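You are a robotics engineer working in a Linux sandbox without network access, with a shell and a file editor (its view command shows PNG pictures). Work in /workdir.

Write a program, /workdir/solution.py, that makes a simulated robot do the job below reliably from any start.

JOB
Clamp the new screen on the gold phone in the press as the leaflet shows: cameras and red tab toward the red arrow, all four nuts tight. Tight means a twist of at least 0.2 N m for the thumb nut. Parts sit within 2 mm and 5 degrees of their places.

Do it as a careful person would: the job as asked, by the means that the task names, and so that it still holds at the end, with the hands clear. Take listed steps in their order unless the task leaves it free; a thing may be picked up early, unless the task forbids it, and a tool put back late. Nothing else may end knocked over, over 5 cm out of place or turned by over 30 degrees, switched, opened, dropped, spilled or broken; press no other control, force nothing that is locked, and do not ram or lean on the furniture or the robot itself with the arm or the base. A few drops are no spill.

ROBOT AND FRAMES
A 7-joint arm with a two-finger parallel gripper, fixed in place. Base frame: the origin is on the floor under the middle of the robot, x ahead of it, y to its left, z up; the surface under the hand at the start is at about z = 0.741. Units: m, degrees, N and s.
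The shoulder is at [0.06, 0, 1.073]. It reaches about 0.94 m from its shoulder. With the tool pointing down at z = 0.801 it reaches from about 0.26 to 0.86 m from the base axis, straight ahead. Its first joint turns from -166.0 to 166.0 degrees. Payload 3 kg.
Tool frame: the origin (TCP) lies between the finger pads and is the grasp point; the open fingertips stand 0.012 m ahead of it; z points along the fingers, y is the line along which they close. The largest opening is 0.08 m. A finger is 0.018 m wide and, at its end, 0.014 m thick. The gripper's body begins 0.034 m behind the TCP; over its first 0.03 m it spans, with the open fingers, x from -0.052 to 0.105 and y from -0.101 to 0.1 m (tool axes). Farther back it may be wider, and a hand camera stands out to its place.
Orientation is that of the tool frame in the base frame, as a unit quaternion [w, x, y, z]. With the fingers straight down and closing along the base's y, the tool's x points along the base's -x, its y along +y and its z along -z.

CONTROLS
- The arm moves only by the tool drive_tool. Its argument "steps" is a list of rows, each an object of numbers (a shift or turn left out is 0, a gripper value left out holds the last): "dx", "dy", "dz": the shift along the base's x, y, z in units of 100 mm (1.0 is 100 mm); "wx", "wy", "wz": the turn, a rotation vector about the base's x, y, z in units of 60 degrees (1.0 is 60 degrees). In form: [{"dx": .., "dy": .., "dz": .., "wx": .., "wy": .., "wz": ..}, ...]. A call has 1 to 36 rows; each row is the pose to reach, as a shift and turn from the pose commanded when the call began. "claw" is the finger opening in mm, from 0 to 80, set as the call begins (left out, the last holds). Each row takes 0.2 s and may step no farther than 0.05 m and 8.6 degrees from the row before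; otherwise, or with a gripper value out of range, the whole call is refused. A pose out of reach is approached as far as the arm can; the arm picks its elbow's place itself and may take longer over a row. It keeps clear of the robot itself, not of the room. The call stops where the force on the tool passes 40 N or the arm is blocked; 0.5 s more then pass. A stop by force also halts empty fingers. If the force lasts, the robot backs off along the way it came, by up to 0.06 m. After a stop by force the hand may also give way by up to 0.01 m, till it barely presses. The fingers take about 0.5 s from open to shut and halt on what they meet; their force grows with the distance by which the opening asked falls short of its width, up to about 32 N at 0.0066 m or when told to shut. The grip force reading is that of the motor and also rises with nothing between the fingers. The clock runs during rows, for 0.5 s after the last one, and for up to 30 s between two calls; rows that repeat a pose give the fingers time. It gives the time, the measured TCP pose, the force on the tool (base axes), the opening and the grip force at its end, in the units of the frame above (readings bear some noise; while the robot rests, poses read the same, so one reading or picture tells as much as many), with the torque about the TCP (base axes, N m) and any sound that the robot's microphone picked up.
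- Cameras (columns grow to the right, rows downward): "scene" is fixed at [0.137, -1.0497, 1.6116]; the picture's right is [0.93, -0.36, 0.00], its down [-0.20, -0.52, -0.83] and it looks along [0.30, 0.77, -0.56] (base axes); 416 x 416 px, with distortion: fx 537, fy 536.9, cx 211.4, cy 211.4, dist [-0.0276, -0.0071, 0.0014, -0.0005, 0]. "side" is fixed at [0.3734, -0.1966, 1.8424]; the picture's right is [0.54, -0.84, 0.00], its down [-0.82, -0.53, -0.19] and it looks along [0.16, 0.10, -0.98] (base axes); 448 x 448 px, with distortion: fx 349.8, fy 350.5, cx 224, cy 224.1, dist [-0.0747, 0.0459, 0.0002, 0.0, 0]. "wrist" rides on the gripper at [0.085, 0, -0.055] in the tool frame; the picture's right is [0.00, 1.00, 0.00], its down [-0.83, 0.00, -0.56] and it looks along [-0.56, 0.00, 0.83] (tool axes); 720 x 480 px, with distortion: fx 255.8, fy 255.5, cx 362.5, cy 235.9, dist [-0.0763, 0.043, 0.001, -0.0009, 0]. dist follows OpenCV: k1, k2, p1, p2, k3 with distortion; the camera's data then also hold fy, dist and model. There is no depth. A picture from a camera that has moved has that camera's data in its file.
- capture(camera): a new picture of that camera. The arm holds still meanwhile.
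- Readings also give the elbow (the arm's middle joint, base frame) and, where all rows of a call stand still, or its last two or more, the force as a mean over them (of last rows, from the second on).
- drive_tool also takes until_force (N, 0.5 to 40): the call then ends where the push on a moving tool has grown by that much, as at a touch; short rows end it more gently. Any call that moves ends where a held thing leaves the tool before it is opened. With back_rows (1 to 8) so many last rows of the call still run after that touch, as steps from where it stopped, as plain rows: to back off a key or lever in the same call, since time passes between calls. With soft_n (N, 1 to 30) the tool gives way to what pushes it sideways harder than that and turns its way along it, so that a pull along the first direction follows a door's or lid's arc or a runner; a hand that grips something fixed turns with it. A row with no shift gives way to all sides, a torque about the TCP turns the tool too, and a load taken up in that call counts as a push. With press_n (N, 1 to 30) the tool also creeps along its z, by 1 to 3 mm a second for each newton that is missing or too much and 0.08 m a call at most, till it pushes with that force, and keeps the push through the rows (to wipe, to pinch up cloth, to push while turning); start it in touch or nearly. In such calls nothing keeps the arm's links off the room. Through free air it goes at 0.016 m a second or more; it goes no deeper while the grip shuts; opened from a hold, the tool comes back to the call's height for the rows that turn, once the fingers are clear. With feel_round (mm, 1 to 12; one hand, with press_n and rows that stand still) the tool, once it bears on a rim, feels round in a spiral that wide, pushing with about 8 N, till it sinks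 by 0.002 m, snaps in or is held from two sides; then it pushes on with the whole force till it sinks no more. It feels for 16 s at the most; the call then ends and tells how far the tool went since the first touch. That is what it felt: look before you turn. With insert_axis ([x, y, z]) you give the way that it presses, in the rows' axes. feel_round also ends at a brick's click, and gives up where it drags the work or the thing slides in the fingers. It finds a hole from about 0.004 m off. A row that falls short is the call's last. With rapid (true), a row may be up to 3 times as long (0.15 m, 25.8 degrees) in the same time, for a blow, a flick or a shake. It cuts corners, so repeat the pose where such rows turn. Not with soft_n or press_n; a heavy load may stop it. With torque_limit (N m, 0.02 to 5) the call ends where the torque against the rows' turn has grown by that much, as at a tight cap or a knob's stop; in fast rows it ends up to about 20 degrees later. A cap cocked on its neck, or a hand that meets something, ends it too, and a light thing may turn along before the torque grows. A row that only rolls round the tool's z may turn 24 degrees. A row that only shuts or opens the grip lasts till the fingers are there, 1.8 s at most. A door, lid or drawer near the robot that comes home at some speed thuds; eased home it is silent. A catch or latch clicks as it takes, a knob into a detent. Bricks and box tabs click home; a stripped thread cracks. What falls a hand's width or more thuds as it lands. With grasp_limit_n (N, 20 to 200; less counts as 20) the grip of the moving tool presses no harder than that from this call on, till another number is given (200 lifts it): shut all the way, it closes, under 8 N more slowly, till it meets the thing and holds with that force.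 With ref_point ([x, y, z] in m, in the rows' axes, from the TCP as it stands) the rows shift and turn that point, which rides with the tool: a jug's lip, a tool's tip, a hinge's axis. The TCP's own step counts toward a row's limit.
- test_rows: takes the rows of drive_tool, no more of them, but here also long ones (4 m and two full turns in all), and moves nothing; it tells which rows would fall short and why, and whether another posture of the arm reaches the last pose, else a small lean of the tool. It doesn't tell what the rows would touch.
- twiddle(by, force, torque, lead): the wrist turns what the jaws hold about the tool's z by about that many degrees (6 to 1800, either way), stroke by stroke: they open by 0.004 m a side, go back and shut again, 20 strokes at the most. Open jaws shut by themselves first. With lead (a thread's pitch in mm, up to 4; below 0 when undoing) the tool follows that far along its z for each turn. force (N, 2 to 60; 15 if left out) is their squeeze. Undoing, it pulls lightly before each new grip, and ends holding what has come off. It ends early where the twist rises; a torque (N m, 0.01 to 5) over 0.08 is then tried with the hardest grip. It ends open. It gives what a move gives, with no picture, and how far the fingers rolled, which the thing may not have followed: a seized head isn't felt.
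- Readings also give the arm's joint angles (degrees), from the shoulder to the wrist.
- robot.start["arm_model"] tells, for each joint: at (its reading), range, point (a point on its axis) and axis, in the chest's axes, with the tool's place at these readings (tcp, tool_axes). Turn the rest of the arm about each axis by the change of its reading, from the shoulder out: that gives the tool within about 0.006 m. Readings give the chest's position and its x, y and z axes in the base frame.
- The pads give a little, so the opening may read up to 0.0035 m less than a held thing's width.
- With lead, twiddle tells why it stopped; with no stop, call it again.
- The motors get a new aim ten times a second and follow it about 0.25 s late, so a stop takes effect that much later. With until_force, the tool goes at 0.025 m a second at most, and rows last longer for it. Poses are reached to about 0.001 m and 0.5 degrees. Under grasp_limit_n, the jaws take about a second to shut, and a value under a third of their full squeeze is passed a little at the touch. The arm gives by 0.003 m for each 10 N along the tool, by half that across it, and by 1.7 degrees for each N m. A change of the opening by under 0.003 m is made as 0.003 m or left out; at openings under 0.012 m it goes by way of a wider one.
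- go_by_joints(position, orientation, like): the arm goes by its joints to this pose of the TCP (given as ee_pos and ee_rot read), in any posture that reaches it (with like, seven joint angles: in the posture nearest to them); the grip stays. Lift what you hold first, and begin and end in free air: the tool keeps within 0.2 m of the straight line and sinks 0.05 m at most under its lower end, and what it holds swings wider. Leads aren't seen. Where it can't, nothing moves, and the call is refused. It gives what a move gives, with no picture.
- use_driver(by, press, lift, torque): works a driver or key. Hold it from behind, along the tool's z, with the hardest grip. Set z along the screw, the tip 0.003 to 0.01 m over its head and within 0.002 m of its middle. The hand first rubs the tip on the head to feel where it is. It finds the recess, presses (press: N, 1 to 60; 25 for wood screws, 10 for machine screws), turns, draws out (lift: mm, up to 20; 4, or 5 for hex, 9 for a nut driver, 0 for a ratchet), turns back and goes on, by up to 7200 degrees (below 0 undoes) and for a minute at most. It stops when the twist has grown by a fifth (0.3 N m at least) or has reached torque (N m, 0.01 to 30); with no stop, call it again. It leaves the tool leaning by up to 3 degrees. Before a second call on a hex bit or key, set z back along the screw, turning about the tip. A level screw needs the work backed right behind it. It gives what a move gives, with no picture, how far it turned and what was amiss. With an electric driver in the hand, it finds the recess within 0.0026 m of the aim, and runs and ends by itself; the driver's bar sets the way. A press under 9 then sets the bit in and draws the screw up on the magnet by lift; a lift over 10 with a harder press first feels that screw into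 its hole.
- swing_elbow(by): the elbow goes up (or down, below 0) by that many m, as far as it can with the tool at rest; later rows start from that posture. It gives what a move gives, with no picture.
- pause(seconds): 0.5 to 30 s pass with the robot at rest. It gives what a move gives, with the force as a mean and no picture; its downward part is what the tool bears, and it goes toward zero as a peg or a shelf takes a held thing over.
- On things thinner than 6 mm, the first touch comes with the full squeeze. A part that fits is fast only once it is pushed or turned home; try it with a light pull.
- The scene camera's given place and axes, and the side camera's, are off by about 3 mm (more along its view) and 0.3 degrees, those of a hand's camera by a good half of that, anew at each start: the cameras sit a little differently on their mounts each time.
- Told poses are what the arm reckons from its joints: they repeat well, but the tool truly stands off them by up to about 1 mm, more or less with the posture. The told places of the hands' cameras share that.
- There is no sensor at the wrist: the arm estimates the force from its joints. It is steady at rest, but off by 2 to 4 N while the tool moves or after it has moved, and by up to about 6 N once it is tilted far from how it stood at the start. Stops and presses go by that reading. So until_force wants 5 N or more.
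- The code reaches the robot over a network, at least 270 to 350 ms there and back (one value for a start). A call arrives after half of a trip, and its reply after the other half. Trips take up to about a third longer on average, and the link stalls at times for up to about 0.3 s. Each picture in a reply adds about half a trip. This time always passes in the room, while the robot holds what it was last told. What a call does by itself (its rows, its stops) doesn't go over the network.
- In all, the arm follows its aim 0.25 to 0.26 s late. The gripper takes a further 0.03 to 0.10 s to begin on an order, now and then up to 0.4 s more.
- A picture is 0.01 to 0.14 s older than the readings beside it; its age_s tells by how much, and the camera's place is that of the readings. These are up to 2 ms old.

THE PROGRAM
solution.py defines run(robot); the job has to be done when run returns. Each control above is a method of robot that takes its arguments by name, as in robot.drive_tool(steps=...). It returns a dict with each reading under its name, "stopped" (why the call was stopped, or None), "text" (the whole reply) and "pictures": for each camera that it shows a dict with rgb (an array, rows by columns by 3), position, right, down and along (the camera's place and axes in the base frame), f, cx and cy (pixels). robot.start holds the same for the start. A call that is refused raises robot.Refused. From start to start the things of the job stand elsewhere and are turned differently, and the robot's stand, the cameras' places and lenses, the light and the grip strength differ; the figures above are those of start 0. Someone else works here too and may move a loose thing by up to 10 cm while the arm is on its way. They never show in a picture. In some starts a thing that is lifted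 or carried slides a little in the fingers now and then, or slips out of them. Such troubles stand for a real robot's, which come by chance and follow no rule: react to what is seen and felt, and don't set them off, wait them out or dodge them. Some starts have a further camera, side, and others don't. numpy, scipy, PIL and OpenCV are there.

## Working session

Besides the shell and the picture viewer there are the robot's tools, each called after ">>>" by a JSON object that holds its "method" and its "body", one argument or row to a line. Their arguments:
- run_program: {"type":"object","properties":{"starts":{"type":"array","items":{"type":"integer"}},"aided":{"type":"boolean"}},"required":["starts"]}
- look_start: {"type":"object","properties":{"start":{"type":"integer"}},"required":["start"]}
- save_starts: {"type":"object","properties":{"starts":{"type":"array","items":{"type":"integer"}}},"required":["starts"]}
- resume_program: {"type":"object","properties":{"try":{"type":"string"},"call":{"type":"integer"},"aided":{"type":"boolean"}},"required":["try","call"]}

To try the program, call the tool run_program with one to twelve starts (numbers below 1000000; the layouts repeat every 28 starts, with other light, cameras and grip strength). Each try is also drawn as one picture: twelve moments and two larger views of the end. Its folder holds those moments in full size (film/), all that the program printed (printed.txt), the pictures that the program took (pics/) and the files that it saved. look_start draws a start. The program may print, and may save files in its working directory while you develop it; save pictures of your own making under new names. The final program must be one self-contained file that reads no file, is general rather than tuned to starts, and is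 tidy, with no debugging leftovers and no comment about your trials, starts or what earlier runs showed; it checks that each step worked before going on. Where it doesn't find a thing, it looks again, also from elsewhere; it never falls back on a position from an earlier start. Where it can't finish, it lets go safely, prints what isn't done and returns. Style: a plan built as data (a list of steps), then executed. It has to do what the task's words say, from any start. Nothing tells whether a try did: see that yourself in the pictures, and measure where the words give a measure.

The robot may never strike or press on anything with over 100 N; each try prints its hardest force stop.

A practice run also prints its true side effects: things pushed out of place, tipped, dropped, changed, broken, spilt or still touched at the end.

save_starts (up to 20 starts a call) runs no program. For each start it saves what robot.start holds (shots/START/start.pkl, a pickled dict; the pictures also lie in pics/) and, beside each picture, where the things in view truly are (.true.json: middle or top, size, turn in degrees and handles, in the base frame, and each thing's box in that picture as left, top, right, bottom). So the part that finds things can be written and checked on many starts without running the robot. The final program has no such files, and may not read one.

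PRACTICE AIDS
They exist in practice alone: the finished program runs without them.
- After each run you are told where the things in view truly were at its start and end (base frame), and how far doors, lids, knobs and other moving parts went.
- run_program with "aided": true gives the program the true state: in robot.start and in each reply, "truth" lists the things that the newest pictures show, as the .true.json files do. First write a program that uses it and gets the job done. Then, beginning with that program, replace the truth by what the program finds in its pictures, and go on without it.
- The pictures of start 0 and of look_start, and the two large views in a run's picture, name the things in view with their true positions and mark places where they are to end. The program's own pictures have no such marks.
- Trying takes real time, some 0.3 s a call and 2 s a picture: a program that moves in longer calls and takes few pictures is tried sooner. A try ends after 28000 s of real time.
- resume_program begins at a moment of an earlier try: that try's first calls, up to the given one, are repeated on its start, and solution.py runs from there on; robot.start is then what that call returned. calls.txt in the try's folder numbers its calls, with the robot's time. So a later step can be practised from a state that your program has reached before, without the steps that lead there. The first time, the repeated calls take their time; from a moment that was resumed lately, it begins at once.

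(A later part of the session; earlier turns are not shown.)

View /workdir/runs/042_start184/film.png

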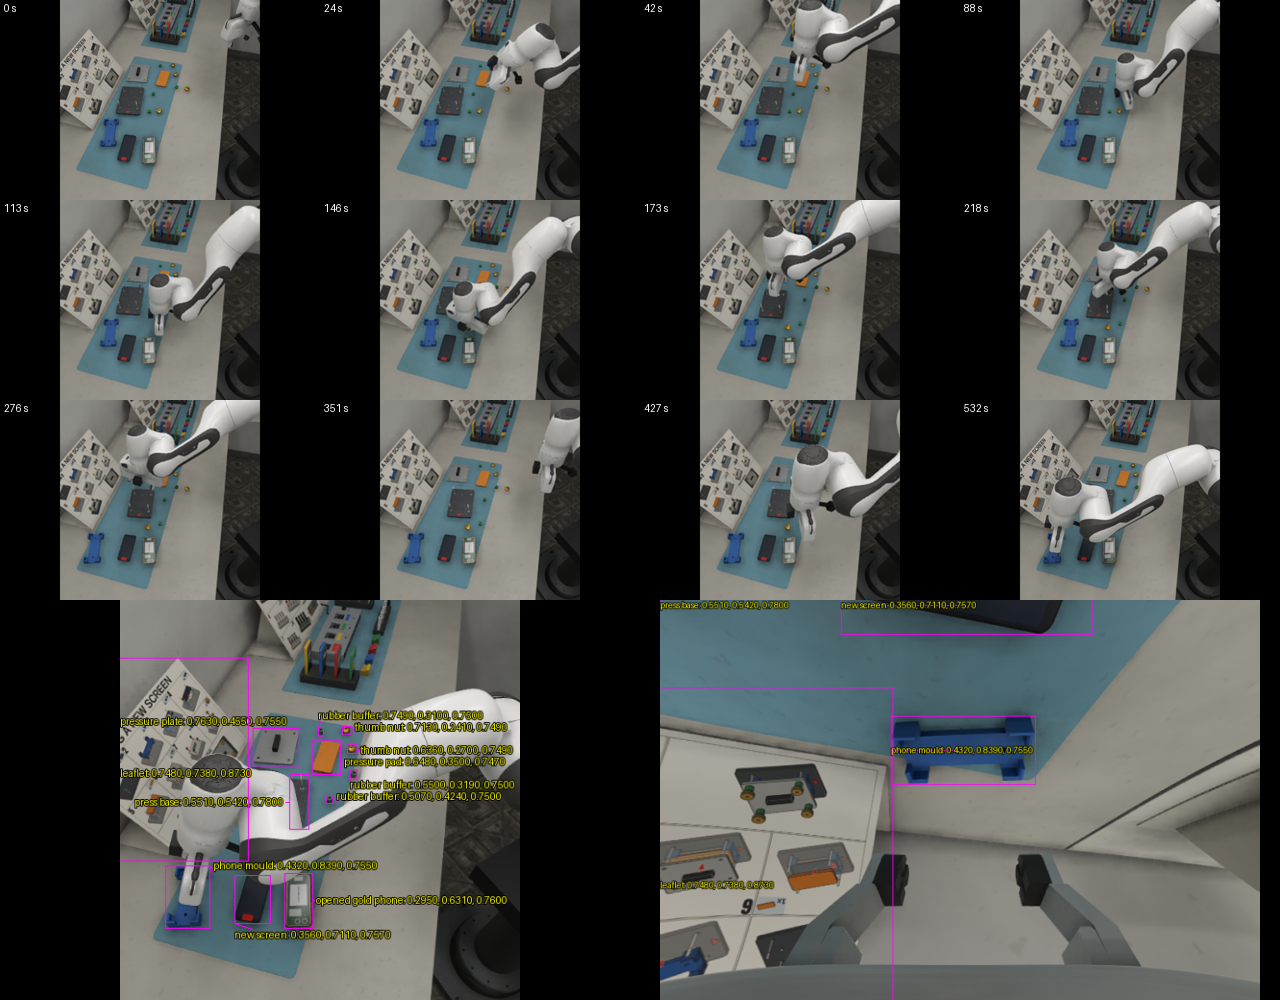

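```bash
cd /workdir && ls && cat mk.sh && wc -l src/*.py && diff -rq src src_v6; cat src/f_job.py
```

```text
dev
mk.sh
pics
runs
shots
solution.py
src
src_v1
src_v2
src_v3
src_v4
src_v5
src_v6
start0
view
#!/bin/sh
cat src/*.py "$@" > solution.py && python3 -c "import ast;ast.parse(open('solution.py').read())"
   84 src/a_head.py
  232 src/b_shape.py
  354 src/c_vision.py
  222 src/d_arm.py
  289 src/e_bench.py
  277 src/f_job.py
  303 src/g_job.py
   38 src/z_plan.py
 1799 total
# ---------------------------------------------------------------------------------------------
# Taking parts and laying them down
# ---------------------------------------------------------------------------------------------

LEANS = (-46, 30)           # how far the hand can lean with only its fingertips near the table


class Handler(Bench):

    def pose_over(self, part):
        """A tool pose from which to look at a part that cannot be gripped as it lies."""
        place, relief, points = part.kind.middle(part.frame), self.relief(), hand_points(0.04)
        tools = [hand(apply(level(place, heading), (-back, 0, rise)), heading, lean)
                 for rise in (0.05, 0.075, 0.1) for back in (0, 0.06, 0.12)
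                 for heading in range(0, 360, 30) for lean in (0, 20)]
        cost, tool = cheapest((strain(tool, points, relief)
                               + 60 * np.linalg.norm(tool[:3, 3] - place), tool) for tool in tools)
        if cost == np.inf:
            raise Trouble(f"the {part.kind.name} is out of reach")
        return tool

    def inspect(self, part):
        """Measure a part's pose from close by, and follow it up if it lies otherwise than known."""
        kind = part.kind
        for _ in range(3):
            options = grasps(kind, part.frame, self.relief(part))
            if options:
                tool = shifted(options[0].frame @ options[0].grip, 0.045 * UP)
                opening = options[0].width + FINGER_GAP
            else:
                tool, opening = self.pose_over(part), 0.04
            views = [self.look_beside(tool, opening)]
            self.travel(tool)
            views.append(self.look())
            expected, part.frame = part.frame, self.measure(part, views)
            if np.linalg.norm(kind.middle(part.frame) - kind.middle(expected)) < 0.015:
                return self.note_rest(part)
        raise Trouble(f"the {kind.name} does not stay where it is")

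    def measure(self, part, views):
        """The pose of a part in close views, or in the last where they just miss agreeing."""
        kind, others = part.kind, self.things(part)
        first = best_fit(views, kind.shape, part.frame, leeway(kind, 3, 1.5, 4, 2), others,
                         kind.usual_share - 0.05)
        fits = [first] if first.share > 0.6 else []
        if first.share < 0.78 or not marked(views, kind, first.frame):
            fits += find(views, kind, [kind.bottom(part.frame)], others,
                         lambda frame: gap_between(frame, part.frame) < 0.12, fallen=True)
        if kind.period and first.share > 0.5 and not any(result.suits(kind) for result in fits):
            fits.append(best_fit(views[-1:], kind.shape, first.frame, leeway(kind, 2, 2, 0.5, 1),
                                 others))
        fits = [result for result in fits
                if result.suits(kind) and marked(views, kind, result.frame)]
        if not fits:
            raise Trouble(f"the {kind.name} is not where it was")
        frame = max(fits, key=lambda result: result.share).frame
        if tilt_of(frame) > LEVEL:
            return frame
        frame = levelled(frame, kind.patch[2] * MM)
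        if 0 < frame[2, 3] - self.table < 3 * MM:
            frame = fit(views, kind.shape, level([*frame[:2, 3], self.table], yaw_of(frame)),
                        leeway(kind, 2, 0.05, 0.02, 1), others, (4, 3, 2)).frame
        return frame

    def take(self, part, grasp):
        arm, kind, goal = self.arm, part.kind, grasp.frame @ grasp.grip
        self.travel(shifted(goal, 0.03 * UP), grasp.width + FINGER_GAP)
        if arm.creep(goal, 9, 3 * MM) and arm.tool[2, 3] > goal[2, 3] + 3 * MM:
            raise Trouble(f"the hand met something on its way down to the {kind.name}")
        arm.shut(kind.force)
        frame = inverse(arm.tool) @ grasp.frame
        self.loose.remove(part)
        self.held = Part(kind, shifted(frame, (0, -(frame @ grasp.grip)[1, 3], 0)))
        self.held_width, self.taken_from = grasp.width, arm.tool.copy()
        self.check_hold()
        arm.lift(0.025, 0.01)

    def measure_held(self, doubtful=False):
        """Take a picture and correct the pose of the held part from it.

        One picture hardly tells how far off a small part is, so its height in the fingers
        stands unless the picture or a touch speaks against it.
        """
        view, kind = self.arm.look(), self.held.kind
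        guess, enough = self.arm.tool @ self.held.frame, kind.usual_share - 0.05
        result = best_fit([view], kind.shape, guess, [4, 2, 3, 1, 4, 1 if kind.period else 0.01],
                          self.press(), enough)
        if not kind.period and not doubtful:
            steady = best_fit([view], kind.shape, guess, [2, 0.2, 0.1, 0.1, 1, 0.01],
                              self.press(), enough)
            result = steady if steady.share > result.share - 0.07 else result
        if not result.suits(kind):
            raise Trouble(f"the {kind.name} does not sit right in the fingers")
        self.held.frame = inverse(self.arm.tool) @ result.frame
        view.blockers.append((kind.shape, result.frame))
        return view

    def let_go(self):
        """Open the fingers and draw them up. Returns the part, which is loose again."""
        part = Part(self.held.kind, self.arm.tool @ self.held.frame)
        self.arm.open(self.held_width + FINGER_GAP)
        self.held = None
        self.loose.append(part)
        self.arm.lift(0.05, 0.015)
        return part

    def lay_down(self, tool):
        """Lower the held part until it touches, which it should near this tool pose, and let go."""
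        self.travel(shifted(tool, 0.02 * UP))
        if not self.arm.creep(shifted(tool, -0.008 * UP), 7):
            raise Trouble(f"there is nothing to bear the {self.held.kind.name}")
        self.check_hold()
        return self.let_go()

    def free_spot(self, kind, grips, width, also=()):
        """A free place in easy reach to lay a part down, with room for these grips."""
        relief = Relief(self.things() + list(also), self.table - 4 * MM)
        outline = shape_points(kind.shape)
        outline = outline[outline[:, 2] == outline[:, 2].min()] * (1, 1, 0)
        outline = np.vstack([outline, outline + 0.02 * unit(outline + 1e-9) * (1, 1, 0)])
        places = [polar(azimuth(self.base[:3, 3]) + turn, distance, self.table)
                  for turn in range(-40, 41, 2) for distance in np.arange(0.39, 0.72, 0.015)]
        remoteness = 8 * np.linalg.norm(places - self.base[:3, 3], axis=1)
        least, best = np.inf, None
        for index in np.argsort(remoteness):
            place = places[index]
            if remoteness[index] + len(grips) > least:
                break
            if not self.near_ground(place, 0.05):
                continue
            frames = [level(place, azimuth(place) + heading) for heading in range(0, 360, 30)]
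            frames = [frame for frame in frames if relief.room(apply(frame, outline)) == 16]
            cost, frame = easiest(frames, grips, width, relief)
            if cost + remoteness[index] < least and any(grasp.plain and grasp.cost < 3
                                                        for grasp in grasps(kind, frame, relief)):
                least, best = cost + remoteness[index], frame
        if best is None:
            raise Trouble(f"there is no free place for the {kind.name}")
        return best

    def move_aside(self, part, grasp, also):
        frame = self.free_spot(part.kind, [grasp.grip], grasp.width, also)
        self.take(part, grasp)
        part = self.lay_down(frame @ inverse(self.held.frame))
        part.frame = level([*part.frame[:2, 3], self.table], yaw_of(part.frame))

    def tipping_grips(self, part):
        """The ways to take a fallen round part, as (cost, tool pose, lean to lay it down with).

        A grip along its axis cannot tip it up, but gets it away from what it has rolled against.
        """
        kind, tilt, relief = part.kind, tilt_of(part.frame), self.relief(part)
        _, _, height, _, width = kind.grips[0]
        place = [*kind.middle(part.frame)[:2], self.table + (height - 0.5) * MM]
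        toward = np.degrees(np.arctan2(part.frame[1, 2], part.frame[0, 2]))
        step = 30 if tilt > 180 - TIPPED else 180 if kind is BUFFER else 360
        ways = [(turn + 90 - 90 * side, first, np.clip(first + side * tilt, *LEANS))
                for turn in range(0, 360, step) for side in (1, -1)
                for first in np.linspace(*LEANS, 6)]
        ways += [(turn, lean, lean) for turn in (90, 270) for lean in (-24, 0, 24)]
        points, options = hand_points(width * MM + FINGER_GAP), []
        for (turn, first, last), (x, *_) in itertools.product(ways, kind.grips):
            tool = hand(apply(level(place, toward + turn), (x * MM, 0, 0)), toward + turn, first)
            cost = strain(tool, points, relief) + abs(x) - abs(last - first) / 4
            options.append((cost, tool, last))
        return [option for option in options if option[0] < np.inf]

    def tip_up(self, part, tool, lean, also):
        """Take a fallen round part with the hand leaning one way; lay it down leaning the other."""
        kind, grip = part.kind, inverse(part.frame) @ tool
        place = kind.grips[0][2] * MM * UP
        width = np.ptp(apply(inverse(grip), np.vstack(kind.shape.corners))[:, 1])
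        spot = self.free_spot(kind, [hand(place, 0, end) for end in LEANS], width, also)
        self.take(part, Grasp(0, part.frame, grip, width, False))
        tool = spot @ hand(place, 0, lean)
        tool = shifted(tool, max(0, self.table - kind.bottom(tool @ self.held.frame)) * UP)
        self.travel(shifted(tool, 0.02 * UP))
        self.arm.creep(tool, 7)
        self.let_go()

    def slides(self, part, flat):
        """The (effort, shift) slides off what a part leans on and into nothing else, in order."""
        outline = apply(flat, shape_points(part.kind.shape))
        things = self.things(part)
        apart = [thing for thing in things if Relief([thing], 0, ()).height(outline).max() == 0]
        relief, others = Relief(things, 0, (3,)), Relief(apart, 0, ())
        options = []
        for heading in range(0, 360, 10):
            way = (flat @ level((0, 0, 0), heading))[:3, 0]
            downhill = way @ part.frame[:3, 2]
            for length in np.arange(0.005, 0.16, 0.005) if downhill > -0.03 else ():
                if (others.height(outline + length * way).any()
                        or not self.near_ground(flat[:3, 3] + length * way, 0.11)):
                    break
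                if length > 0.02 and not relief.height(outline + length * way, 3).any():
                    options.append((length - 0.1 * downhill, length * way))
        return sorted(options, key=lambda option: option[0])

    def pressing_pose(self, part, shift, relief):
        """Where to press the shut fingers on a part to give it this shift, as (cost, tool pose)."""
        kind, options = part.kind, [(np.inf, None)]
        top = Relief([(kind.shape, part.frame)], 0)
        for ahead in (0.012, 0.03, 0.045) if kind.period else (0,):
            tip = kind.middle(part.frame) + ahead * unit(shift)
            if ahead < 0.02 or top.height(tip + 0.01 * unit(shift)):
                tip[2] = top.height(tip, 6)
                for lean in (0, -32, 30):
                    tools = [hand(tip, heading, lean) @ pose((0, 0, -12 * MM))
                             for heading in range(0, 360, 30)]
                    tools = [tool for tool in tools
                             if strain(shifted(tool, shift), hand_points(0), relief) < np.inf]
                    cost, tool = easiest(tools, [np.eye(4)], 0, relief)
                    options.append((cost + abs(lean) / 10 + 100 * (tip[2] - self.table), tool))
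        return cheapest(options)

    def drag_free(self, part):
        """Slide a part that leans, is shut in or lies too far off into the open."""
        kind, relief, options = part.kind, self.relief(part), [(np.inf, None, None)]
        flat = level([*part.frame[:2, 3], self.table], yaw_of(part.frame))
        for effort, shift in self.slides(part, flat)[::2]:
            if 80 * effort > cheapest(options)[0] - 3:
                break
            found = grasps(kind, shifted(flat, shift), relief)
            if found:
                cost, tool = self.pressing_pose(part, shift, relief)
                options.append((80 * effort + found[0].cost + cost, tool, shift))
        cost, tool, shift = cheapest(options)
        if cost == np.inf:
            raise Trouble(f"the hand cannot get at the {kind.name}")
        self.travel(shifted(tool, 0.02 * UP), 0)
        if not self.arm.creep(shifted(tool, -0.01 * UP), 6):
            raise Trouble(f"the fingers do not find the {kind.name}")
        self.arm.drag(shift, press_n=14 if kind is PLATE else 8, insert_axis=[0, 0, -1])
        self.arm.lift(0.05, 0.015)
        part.frame = shifted(flat, shift)

    def within_grasp(self, part):
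        """Whether the fingers can take a round part, standing or fallen."""
        if tilt_of(part.frame) > TIPPED:
            return bool(self.tipping_grips(part))
        return bool(grasps(part.kind, part.frame, self.relief(part)))

    def rearrange(self, part, also=()):
        """Bring a part nearer to lying flat in the open, clear of the things given."""
        options = grasps(part.kind, part.frame, self.relief(part))
        tipping = self.tipping_grips(part) if part.kind.tilts and not options else []
        if options:
            self.move_aside(part, options[0], also)
        elif tipping and tilt_of(part.frame) > TIPPED:
            self.tip_up(part, *cheapest(tipping)[1:], also)
        else:
            self.drag_free(part)

    def best_grasp(self, part, seats):
        """The best grasp that takes the part straight to one of the seats, as (cost, grasp)."""
        relief = self.relief(part)
        found = grasps(part.kind, part.frame, relief)
        options = [(grasp.cost + easiest(seats, [grasp.grip], grasp.width, relief)[0], grasp)
                   for grasp in found[:40] if grasp.plain]
        return cheapest(options + [(100 if found else 200, None)])

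    def fetch(self, kind, post):
        """Take a part of this kind in a grip with which it can go into the press."""
        seats = [self.base @ seat_of(kind, post) @ turn for turn in kind.turns]
        for _ in range(6):
            parts = [part for part in self.loose if part.kind is kind]
            if not parts:
                raise Trouble(f"the {kind.name} is nowhere to be seen")
            part = min(parts, key=lambda part: self.best_grasp(part, seats)[0])
            self.inspect(part)
            _, grasp = self.best_grasp(part, seats)
            if grasp:
                return self.take(part, grasp)
            self.rearrange(part)
        raise Trouble(f"the {kind.name} cannot be taken so that it goes into the press")
```

```bash
cd /workdir && cat src/a_head.py src/d_arm.py src/e_bench.py
```

```text
"""Clamp a new screen on the gold phone in the press, in the leaflet's order.

Lengths are in metres and angles in degrees. A pose is a 4 x 4 matrix. The frame of a part has
its origin in the middle of its underside, x along its length and z up. On the press base, the
phone and the screen, -x is the end with the arrow, the cameras and the red tab.
"""
import copy
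import itertools
from contextlib import suppress
from dataclasses import dataclass
from typing import NamedTuple

import cv2
import numpy as np
from scipy import ndimage
from scipy.spatial import ConvexHull
from scipy.spatial.transform import Rotation

MM = 0.001
UP = np.array([0.0, 0.0, 1.0])


class Trouble(Exception):
    """A step did not work out."""


# ---------------------------------------------------------------------------------------------
# Poses
# ---------------------------------------------------------------------------------------------

def pose(position=(0, 0, 0), turn=(0, 0, 0)):
    """The pose with this position and rotation vector."""
    result = np.eye(4)
    result[:3, :3] = Rotation.from_rotvec(turn, degrees=True).as_matrix()
    result[:3, 3] = position
    return result


def level(position, heading=0.0):
    return pose(position, (0, 0, heading))


def inverse(frame):
    return np.linalg.inv(frame)


def apply(frame, points):
    return np.asarray(points) @ frame[:3, :3].T + frame[:3, 3]


def shifted(frame, shift):
    return pose(shift) @ frame


def turn_between(first, second):
    """The rotation vector, in the outer frame's axes, that turns the first pose into the second."""
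    return Rotation.from_matrix(second[:3, :3] @ first[:3, :3].T).as_rotvec(degrees=True)


def gap_between(first, second):
    return np.linalg.norm(second[:3, 3] - first[:3, 3])


def yaw_of(frame):
    return np.degrees(np.arctan2(frame[1, 0], frame[0, 0]))


def tilt_of(frame):
    return np.degrees(np.arccos(np.clip(frame[2, 2], -1, 1)))


def levelled(frame, height=0.0):
    """The pose made upright about the point at this height on its axis."""
    return level(apply(frame, height * UP) - height * UP, yaw_of(frame))


def wrap(angle, period=360.0):
    return (angle + period / 2) % period - period / 2


def unit(vectors):
    return vectors / np.linalg.norm(vectors, axis=-1, keepdims=True)


# ---------------------------------------------------------------------------------------------
# The arm
# ---------------------------------------------------------------------------------------------

SHOULDER = np.array([0.06, 0.0, 1.073])
DOWN = pose(turn=(0, 180, 0))
WRIST = 0.207 * UP          # from the wrist to the fingers, in the tool frame
FULL_STRETCH = 0.712        # from the shoulder to the wrist, with a little to spare
FULL_FOLD = 0.315           # nearer to the shoulder, the wrist makes the elbow swing out
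MIDDLE_TWIST = 45           # the hand's heading against the arm's, with the last joint centred


def azimuth(point):
    return np.degrees(np.arctan2(point[1] - SHOULDER[1], point[0] - SHOULDER[0]))


def radius(point):
    return np.hypot(point[0] - SHOULDER[0], point[1] - SHOULDER[1])


def polar(angle, distance, height):
    return apply(level([*SHOULDER[:2], height], angle), [distance, 0, 0])


def hand(position, heading, lean=0.0, roll=0.0):
    """A downward tool pose. The camera looks along the heading; a lean swings the tips that way."""
    return level(position, heading) @ pose(turn=(0, -lean, 0)) @ pose(turn=(roll, 0, 0)) @ DOWN


def twist(tool):
    """How far the last joint is from the middle of its range."""
    return wrap(yaw_of(tool @ DOWN) - azimuth(tool[:3, 3]) - MIDDLE_TWIST)


def stretch(tool):
    """The distance from the shoulder to the wrist at this tool pose."""
    offset = apply(inverse(tool), SHOULDER) + WRIST
    return np.hypot(np.hypot(offset[0], offset[1]) - 0.088, offset[2])


def in_reach(tool):
    return (stretch(tool) < FULL_STRETCH and radius(apply(tool, -WRIST)) > FULL_FOLD
            and abs(twist(tool)) < 150)


def route(start, goal, step):
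    """Poses that lead round the shoulder to the goal, turning the way that the wrist can."""
    def numbers(tool):
        point, upright = tool[:3, 3], tool @ DOWN
        _, pitch, roll = Rotation.from_matrix(upright[:3, :3]).as_euler("ZYX", degrees=True)
        return np.array([azimuth(point), radius(point), point[2], twist(tool), -pitch, roll])

    first, change = numbers(start), numbers(goal) - numbers(start)
    arc = np.radians(change[0]) * (first[1] + max(change[1], 0))
    turn = np.hypot(abs(change[0] + change[3]) + abs(change[5]), change[4])
    count = int(max(1, np.ceil(np.hypot(arc, np.hypot(*change[1:3])) / step), np.ceil(turn / 8)))
    states = first + np.outer(np.arange(1, count + 1) / count, change)
    return [hand(polar(*state[:3]), state[0] + state[3] + MIDDLE_TWIST, *state[4:])
            for state in states]


class Arm:
    """Moves are made from the measured pose, so that errors do not add up."""

    def __init__(self, robot):
        self.robot = robot
        self.note(robot.start)
        self.mount = inverse(self.tool) @ View(robot.start["pictures"]["wrist"]).told
        self.correction = np.eye(4)

    def note(self, reply):
        w, x, y, z = reply["ee_rot"]
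        self.tool = pose(reply["ee_pos"], Rotation.from_quat([x, y, z, w]).as_rotvec(degrees=True))
        self.opening, self.stopped = reply["opening"], reply["stopped"]
        self.swivel = reply["joint angles"][2]

    def follow(self, poses, **options):
        rows = []
        for frame in poses:
            shift, turn = frame[:3, 3] - self.tool[:3, 3], turn_between(self.tool, frame)
            values = map(float, np.r_[shift / 0.1, turn / 60])
            rows.append(dict(zip(("dx", "dy", "dz", "wx", "wy", "wz"), values)))
        self.note(self.robot.drive_tool(steps=rows, **options))

    def move(self, goal, step=0.04, **options):
        """Go to the goal through free air."""
        for _ in range(5):
            poses = route(self.tool, goal, step)
            self.follow((poses + poses[-1:])[:20], **options)
            if self.stopped:
                raise Trouble(f"the arm was stopped ({self.stopped})")
            turn = np.linalg.norm(turn_between(self.tool, goal))
            if gap_between(self.tool, goal) < 2 * MM and turn < 1.5:
                return
        raise Trouble("the arm does not reach a pose")

    def lift(self, height, step=0.02):
        self.move(shifted(self.tool, height * UP), step)

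    def creep(self, goal, force, step=2 * MM):
        """Go down onto the goal, slowly, until something pushes back. Returns whether it did."""
        height = self.tool[2, 3] - goal[2, 3]
        heights = np.linspace(height, 0, int(np.clip(abs(height) / step, 2, 36)) + 1)[1:]
        self.follow([shifted(goal, height * UP) for height in heights], until_force=force)
        return bool(self.stopped)

    def drag(self, shift, **options):
        """Slide something along the table; the load keeps the tool a little short of its aim."""
        self.follow(route(self.tool, shifted(self.tool, shift), 4.5 * MM), **options)

    def tug(self):
        """Pull upward lightly. Returns whether the hand was held back."""
        start = self.tool
        self.follow([shifted(start, rise * MM * UP) for rise in range(1, 12)], until_force=6)
        return gap_between(start, self.tool) < 6 * MM and bool(self.stopped)

    def feel_in(self, force):
        """Feel round for the way in, from a touch on a rim, and push on."""
        self.follow([self.tool] * 3, press_n=force, feel_round=3, insert_axis=[0, 0, -1])

    def raise_elbow(self):
        """The elbow drifts sideways as the hand turns; upright it is clear of everything."""
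        if abs(self.swivel) > 30:
            self.note(self.robot.swing_elbow(by=0.3))

    def open(self, width):
        self.follow([self.tool], claw=min(80.0, width / MM))

    def shut(self, force):
        self.follow([self.tool], claw=0, grasp_limit_n=force)

    def roll(self, angle, step=20, sink=0.0, **options):
        """Change the grip, then turn the upright hand clockwise.

        Returns whether the twist reached the torque limit, if one is given.
        """
        turns = np.linspace(0, -angle, int(np.ceil(abs(angle) / step)) + 1)
        rows = [{}] * 2 + [{"dz": -sink / 0.1, "wz": float(turn / 60)} for turn in turns]
        self.note(self.robot.drive_tool(steps=rows, **options))
        if self.stopped and "torque" not in self.stopped:
            raise Trouble(f"the hand was stopped ({self.stopped})")
        return bool(self.stopped)

    def look(self):
        """A wrist picture. Its axes are told more finely than those of the tool."""
        view = View(self.robot.capture(camera="wrist")["pictures"]["wrist"])
        self.tool[:3, :3] = view.told[:3, :3] @ self.mount[:3, :3].T
        view.told = self.tool @ self.mount
        view.frame = view.told @ self.correction
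        view.blockers = [(hand_shape(self.opening), self.tool.copy())]
        return view


# ---------------------------------------------------------------------------------------------
# Room for the hand
# ---------------------------------------------------------------------------------------------

def box_points(x, y, z, spacing=5):
    """Points on the faces of a box, whose spans are given in millimetres."""
    axes = [np.linspace(*span, int(np.ceil(np.ptp(span) / spacing)) + 1) for span in (x, y, z)]
    points = np.stack(np.meshgrid(*axes), -1).reshape(-1, 3)
    return points[((points == points.min(0)) | (points == points.max(0))).any(axis=1)] * MM


BODY_POINTS = np.vstack([
    box_points((-22, 22), (-101, 101), (-60, -30)), box_points((-28, 28), (-101, 101), (-115, -60)),
    box_points((-56, -28), (-15, 15), (-84, -43)), box_points((28, 85), (-8, 8), (-100, -66)),
    box_points((74, 100), (-15, 15), (-85, -45)), box_points((100, 113), (-15, 15), (-80, -53)),
    box_points((-47, 47), (-90, 47), (-210, -112), spacing=15)])
FINGER_POINTS = np.vstack([
    box_points((-9, 9), (0, 15), (-2, 12), 4), box_points((-10, 10), (0, 20), (-14, -2)),
    box_points((-11.5, 11.5), (0, 28), (-34, -14))])


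def hand_points(opening):
    finger = FINGER_POINTS + (0, opening / 2, 0)
    return np.vstack([BODY_POINTS, finger, finger * (1, -1, 1)])


def shape_points(shape):
    corners = np.vstack(shape.corners) / MM
    return box_points(*zip(corners.min(axis=0), corners.max(axis=0)))


class Relief:
    """The heights of some (shape, pose) things seen from above, grown sideways by some margins."""
    CELL = 2 * MM

    def __init__(self, things, floor, margins=(3, 6, 10, 16)):
        outlines = [apply(frame, np.vstack(shape.corners))[:, :2] for shape, frame in things]
        self.origin = np.vstack(outlines).min(axis=0) - 0.03
        heights = np.full(self.cells(np.vstack(outlines).max(axis=0) + 0.03), floor, np.float32)
        sky = 500 * UP
        for (shape, frame), outline in zip(things, outlines):
            low, high = self.cells(outline.min(axis=0)), self.cells(outline.max(axis=0))
            cells = np.mgrid[low[0]:high[0] + 1, low[1]:high[1] + 1].reshape(2, -1)
            ground = np.c_[self.origin + cells.T * self.CELL, np.full(cells.shape[1], floor)]
            tops = sky[2] + (floor - sky[2]) * shape.depth(frame, sky, ground - sky)
            heights[tuple(cells)] = np.maximum(heights[tuple(cells)], tops)
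        self.grown = {0: heights}
        for margin in margins:
            size = 2 * int(np.ceil(margin * MM / self.CELL)) + 1
            kernel = cv2.getStructuringElement(cv2.MORPH_ELLIPSE, (size, size))
            self.grown[margin] = cv2.dilate(heights, kernel)

    def cells(self, points):
        return np.rint((points[..., :2] - self.origin) / self.CELL).astype(int)

    def height(self, points, margin=0):
        heights = self.grown[margin]
        return heights[tuple(np.clip(self.cells(points), 0, np.array(heights.shape) - 1).T)]

    def room(self, points):
        """The widest margin with which the points can come straight down here; 0 if none."""
        widest = 0
        for margin in list(self.grown)[1:]:
            if (points[:, 2] < self.height(points, margin)).any():
                break
            widest = margin
        return widest


# ---------------------------------------------------------------------------------------------
# The bench: what lies where, and how to get at it
# ---------------------------------------------------------------------------------------------

TABLE = 0.741               # roughly; the press base gives the true height
PARTS = {MOULD: 1, PAD: 1, PHONE: 1, SCREEN: 1, PLATE: 1, BUFFER: 4, NUT: 4}
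LEVEL = 4                   # up to this tilt a part counts as lying flat
TIPPED = 15                 # from this tilt on a round part counts as fallen over
FREE_DEPTH = 0.42           # so far in front of the leaflet a part is clear of the table's edge
FINGER_GAP = 14 * MM        # how much wider than a part the fingers open

# Rounds of (turn from the base, radius, height over the table, twist, lean) to look from.
OUTLOOKS = [
    [(25, 0.37, 0.26, 0, 0), (0, 0.37, 0.26, 0, 0), (-25, 0.37, 0.26, 0, 0),
     (-22, 0.62, 0.26, 0, 5), (0, 0.62, 0.26, 0, 5), (22, 0.62, 0.26, 0, 5)],
    [(38, 0.5, 0.3, 0, -10), (12, 0.7, 0.29, 0, -10), (-12, 0.7, 0.29, 0, -10),
     (-38, 0.5, 0.3, 0, -10), (-12, 0.33, 0.28, 0, -15), (12, 0.33, 0.28, 0, -15)],
    [(15, 0.7, 0.28, 80, 0), (0, 0.45, 0.24, 80, 0), (0, 0.45, 0.24, -70, 0),
     (-15, 0.7, 0.28, -70, 0), (0, 0.7, 0.28, 170, -15)],
]


@dataclass(eq=False)
class Part:
    kind: Kind
    frame: np.ndarray


class Grasp(NamedTuple):
    cost: float
    frame: np.ndarray       # the part's pose, in the one of its equal turns that the grasp is for
    grip: np.ndarray        # the tool's pose in the part's frame
    width: float
    plain: bool             # upright and central enough to put the part into the press


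def strain(tool, points, relief):
    """How awkward a tool pose is; infinite where it is out of reach or there is no room."""
    room = relief.room(apply(tool, points)) if in_reach(tool) else 0
    if not room:
        return np.inf
    return 12 / room + (twist(tool) / 100) ** 4 + max(0, stretch(tool) - 0.69) / 0.02


def grasps(kind, frame, relief):
    """The ways to take a part at this pose, the best first."""
    if kind.tilts and tilt_of(frame) > TIPPED:
        return []
    itself, found = Relief([(kind.shape, np.eye(4))], -1, margins=(1,)), []
    for (x, y, z, heading, width), lean in itertools.product(kind.grips, range(-40, 33, 8)):
        points = hand_points(width * MM + FINGER_GAP)
        grip = hand(np.array([x, y, z]) * MM, heading, lean)
        grip[2, 3] += max(0, (z - 12) * MM - apply(grip, points[len(BODY_POINTS):])[:, 2].min())
        if not itself.room(apply(grip, points)):
            continue
        plain = y == 0 and abs(lean) <= 16 if kind.period else x == lean == 0
        plain &= tilt_of(frame) < LEVEL
        for turn in kind.turns:
            cost = abs(x) / (12 if kind.period else 2) + abs(lean) / 6 + (width == 60)
            cost += strain(frame @ turn @ grip, points, relief)
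            if cost < np.inf:
                found.append(Grasp(cost, frame @ turn, grip, width * MM, plain))
    return sorted(found, key=lambda grasp: grasp.cost)


def cheapest(options):
    """Of (cost, ...) options, the one with the least cost."""
    return min(options, key=lambda option: option[0])


def easiest(frames, grips, width, relief):
    """Of these poses for a part, the one that suits the grips best, as (strain, pose)."""
    points = hand_points(width + FINGER_GAP)
    return cheapest([(sum(strain(frame @ grip, points, relief) for grip in grips), frame)
                     for frame in frames] or [(np.inf, None)])


def seat_of(kind, post=None):
    """A part's place in the frame of the base."""
    return pose(np.r_[(0, 0) if post is None else POSTS[post], kind.seat] * MM)


class Bench:
    """Keeps track of the things on the bench, and moves the hand clear of them."""

    def __init__(self, robot):
        self.arm = Arm(robot)
        self.base = self.leaflet = None
        self.home = None            # where the base stood at first
        self.ground = None          # the corners of the work area, seen from the leaflet's foot
        self.loose, self.rests = [], []
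        self.fitted = {}            # (kind, post): pose in the frame of the base
        self.held = None            # a part whose frame is its pose in the tool frame
        self.held_width = 0.0
        self.taken_from = None      # where the held part lay

    @property
    def table(self):
        return TABLE if self.base is None else self.base[2, 3]

    @property
    def foot(self):
        """The level frame at the leaflet's lower edge, with y away from the robot."""
        return level(self.leaflet[:3, 3], yaw_of(self.leaflet))

    def press(self):
        return [(BASE.shape, self.base)] + [(kind.shape, self.base @ frame)
                                            for (kind, _), frame in self.fitted.items()]

    def fixtures(self):
        """The rests, the leaflet and the wall behind it."""
        if self.leaflet is None:
            return list(self.rests)
        return self.rests + [(LEAFLET, self.leaflet), (WALL, self.foot)]

    def things(self, without=None):
        return self.press() + self.fixtures() + [(part.kind.shape, part.frame)
                                                 for part in self.loose if part is not without]

    def relief(self, without=None):
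        return Relief(self.things(without), self.table - 4 * MM)

    def travel(self, goal, opening=None):
        """Rise, go over whatever is on the way, and come down onto the goal."""
        arm, height = self.arm, self.table + 0.2
        if self.base is not None:
            points, relief = hand_points(max(arm.opening, opening or 0)), self.relief()
            if self.held:
                load = apply(self.held.frame, shape_points(self.held.kind.shape))
                points = np.vstack([points, load])
            path = [apply(tool, points) - tool[2, 3] * UP
                    for tool in [arm.tool] + route(arm.tool, goal, 0.012)]
            height = 0.02 + max((relief.height(place, 16) - place[:, 2]).max() for place in path)
        if height > arm.tool[2, 3] + 3 * MM:
            arm.lift(height - arm.tool[2, 3])
        arm.raise_elbow()
        over = shifted(goal, max(0, height - goal[2, 3]) * UP)
        arm.move(over, 0.03 if self.held else 0.045,
                 **({} if opening is None else {"claw": min(80.0, opening / MM)}))
        if over[2, 3] > goal[2, 3]:
            arm.move(goal, 0.02)
        self.check_hold()

    def holds(self):
        return self.held is not None and -5 * MM < self.arm.opening - self.held_width < 4 * MM

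    def check_hold(self):
        if self.held and not self.holds():
            raise Trouble(f"the {self.held.kind.name} is not in the fingers")

    def look_from(self, angle, distance, height, turn=0, lean=0):
        self.travel(hand(polar(angle, distance, self.table + height), angle + turn, lean),
                    None if self.held else 0.08)
        return self.look()

    def look(self):
        view = self.arm.look()
        if self.held:
            view.blockers.append((self.held.kind.shape, self.arm.tool @ self.held.frame))
        return view

    def look_beside(self, tool, opening):
        """Look at what lies under a tool pose from another side, for its height to show."""
        relief, points = self.relief(), hand_points(opening)
        options = [shifted(tool, apply(level((0, 0, 0), yaw_of(tool @ DOWN)), offset))
                   for rise in (0.02, 0.05) for offset in ((-0.08, 0, rise), (0, 0.07, rise),
                                                           (0, -0.07, rise))]
        options = [option for option in options if strain(option, points, relief) < 4]
        self.travel((options + [shifted(tool, 0.06 * UP)])[0], opening)
        return self.look()

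    def find_base(self):
        """Look round, from the hand's side outward, until the base shows."""
        start = azimuth((self.arm.tool if self.base is None else self.base)[:3, 3])
        angles = sorted({*range(-90, 91, 30), start}, key=lambda angle: abs(angle - start))
        for (distance, height, lean), angle in itertools.product(
                [(0.5, 0.29, 10), (0.62, 0.3, 0), (0.38, 0.26, 0)], angles):
            views = [self.look_from(angle, distance, height, lean=lean)]
            if (PLATE, None) in self.fitted:
                seat = self.fitted[PLATE, None]
                found = [result.frame @ turn @ inverse(seat) for turn in PLATE.turns
                         for result in find(views, PLATE, [self.table + seat[2, 3]])]
                found = [frame for frame in found if marked(views, BASE, frame)]
            else:
                found = [result.frame for result in find(views, BASE, [self.table])]
            if found:
                self.base = level([*found[0][:2, 3], self.table], yaw_of(found[0]))
                return
        raise Trouble("the press base is nowhere to be seen")

    def calibrate(self):
        """Measure the base, and the camera's place on the hand, from all round."""
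        angle, distance = azimuth(self.base[:3, 3]), min(radius(self.base[:3, 3]) - 0.03, 0.7)
        views = [self.look_from(angle, distance, 0.145, turn, lean)
                 for turn, lean in ((-80, 0), (-80, 20), (0, 0), (0, -20), (80, 0))]
        result = best_fit(views, BASE.shape, self.base,
                          [5, 5, 3, 0.02, 0.02, 2, 3, 3, 3, 0.3, 0.3, 0.3])
        if result.share < 0.82 or not marked(views, BASE, result.frame):
            raise Trouble("the pictures of the base do not agree")
        self.base = self.home = result.frame
        self.arm.correction = result.correction

    def find_leaflet(self):
        """The leaflet stands close behind the press, so the hand has to know it to keep off it."""
        for turn, distance, lean in ((0, 0.58, 35), (0, 0.5, 25), (12, 0.6, 35), (-12, 0.6, 35)):
            angle = azimuth(self.base[:3, 3]) + turn
            views = [self.look_from(angle + side, distance, 0.26, -side, lean) for side in (2, -2)]
            self.leaflet = find_leaflet(views, self.base)
            if self.leaflet is not None:
                return
        raise Trouble("the leaflet is nowhere to be seen")

    def missing(self, kind):
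        return (PARTS[kind] - sum(fitted is kind for fitted, _ in self.fitted)
                - sum(part.kind is kind for part in [*self.loose, self.held] if part))

    def find_parts(self):
        """Find all the parts that are not in the press yet."""
        views, loose = [], []
        ways = ["flat"] if self.ground is None else ["flat", "fallen", "raised", "askew"]
        for outlooks in OUTLOOKS:
            views += [self.look_from(azimuth(self.base[:3, 3]) + turn, *rest)
                      for turn, *rest in outlooks]
            self.loose = loose
            for way, kind in itertools.product(ways, PARTS):
                if self.missing(kind):
                    self.spot(views[::-1], kind, way)
            if not any(self.missing(kind) for kind in PARTS):
                break
        if self.ground is None:
            places = [self.base[:3, 3]] + [part.frame[:3, 3] for part in self.loose]
            places = np.vstack([apply(inverse(self.foot), places)[:, :2], (0, -FREE_DEPTH)])
            self.ground = places.min(axis=0), places.max(axis=0)

    def near_ground(self, place, margin):
        """Whether a place is near enough to the work area to be on the table."""
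        local = apply(inverse(self.foot), place)[:2]
        return (np.linalg.norm(local - np.clip(local, *self.ground)) < margin
                and local[1] > -FREE_DEPTH - 0.11 and radius(place) > 0.32)

    def spot(self, views, kind, way):
        """Add the missing parts of this kind that lie in this way."""
        heights = {"flat": [REST_HEIGHT] * (kind in (PHONE, SCREEN)) + [0],
                   "fallen": [0], "raised": [kind.seat * MM, 15 * MM],
                   "askew": [kind.seat * MM]}[way]
        relief, tilted = self.relief(), way in ("fallen", "askew")
        known = [part.frame for part in self.loose if part.kind is kind]
        known += [self.base @ seat for (other, _), seat in self.fitted.items() if other is kind]

        def plausible(frame):
            clearance = kind.bottom(frame) - self.table
            if not tilted:
                clearance -= max(relief.height(frame[:3, 3]) - self.table, 0)
            return (gap_between(frame, self.base) < 0.62 and radius(frame[:3, 3]) > 0.24
                    and -9 * MM < clearance < (90 if tilted else 20 if kind.period else 6) * MM
                    and all(kind.apart(frame, other) for other in known))

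        found = find(views, kind, self.table + np.array(heights), self.things(), plausible, tilted)
        for frame in [result.frame for result in found[:self.missing(kind)]]:
            if tilt_of(frame) < LEVEL and frame[2, 3] < self.table + 5 * MM:
                frame = level([*frame[:2, 3], self.table], yaw_of(frame))
            self.loose.append(Part(kind, frame))
            if self.ground is None:
                self.note_rest(self.loose[-1])

    def note_rest(self, part):
        """The phone and the screen come on rests, which they hide."""
        frame = level([*part.frame[:2, 3], self.table + REST_HEIGHT], yaw_of(part.frame))
        if (part.kind in (PHONE, SCREEN) and gap_between(frame, part.frame) < 6 * MM
                and tilt_of(part.frame) < LEVEL
                and all(gap_between(frame, other) > 0.025 for _, other in self.rests)):
            self.rests.append((REST, frame))

    def measure_base(self, views, shift=2, turn=0.3):
        """Correct the pose of the base from close by, with the help of the parts that hide it."""
        shape, play, others = BASE.shape, (0.05, 0.02), self.things()[1:]
        if (PLATE, None) in self.fitted:
            shape = [(COVERED_BASE, np.eye(4))]
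            shape += [(kind.shape, seat) for (kind, _), seat in self.fitted.items()
                      if kind in (PLATE, BUFFER)]
            others = [(kind.shape, self.base @ seat) for (kind, _), seat in self.fitted.items()
                      if kind not in (PLATE, BUFFER)] + self.things()[len(self.press()):]
            play = (0.5, 0.2)
        result = best_fit(views, shape, self.base, leeway(BASE, shift, *play, turn), others, 0.78)
        if result.share < 0.45 or result.count < 15:
            raise Trouble("the base is not where it was")
        self.base = level([*result.frame[:2, 3], self.table], yaw_of(result.frame))
```

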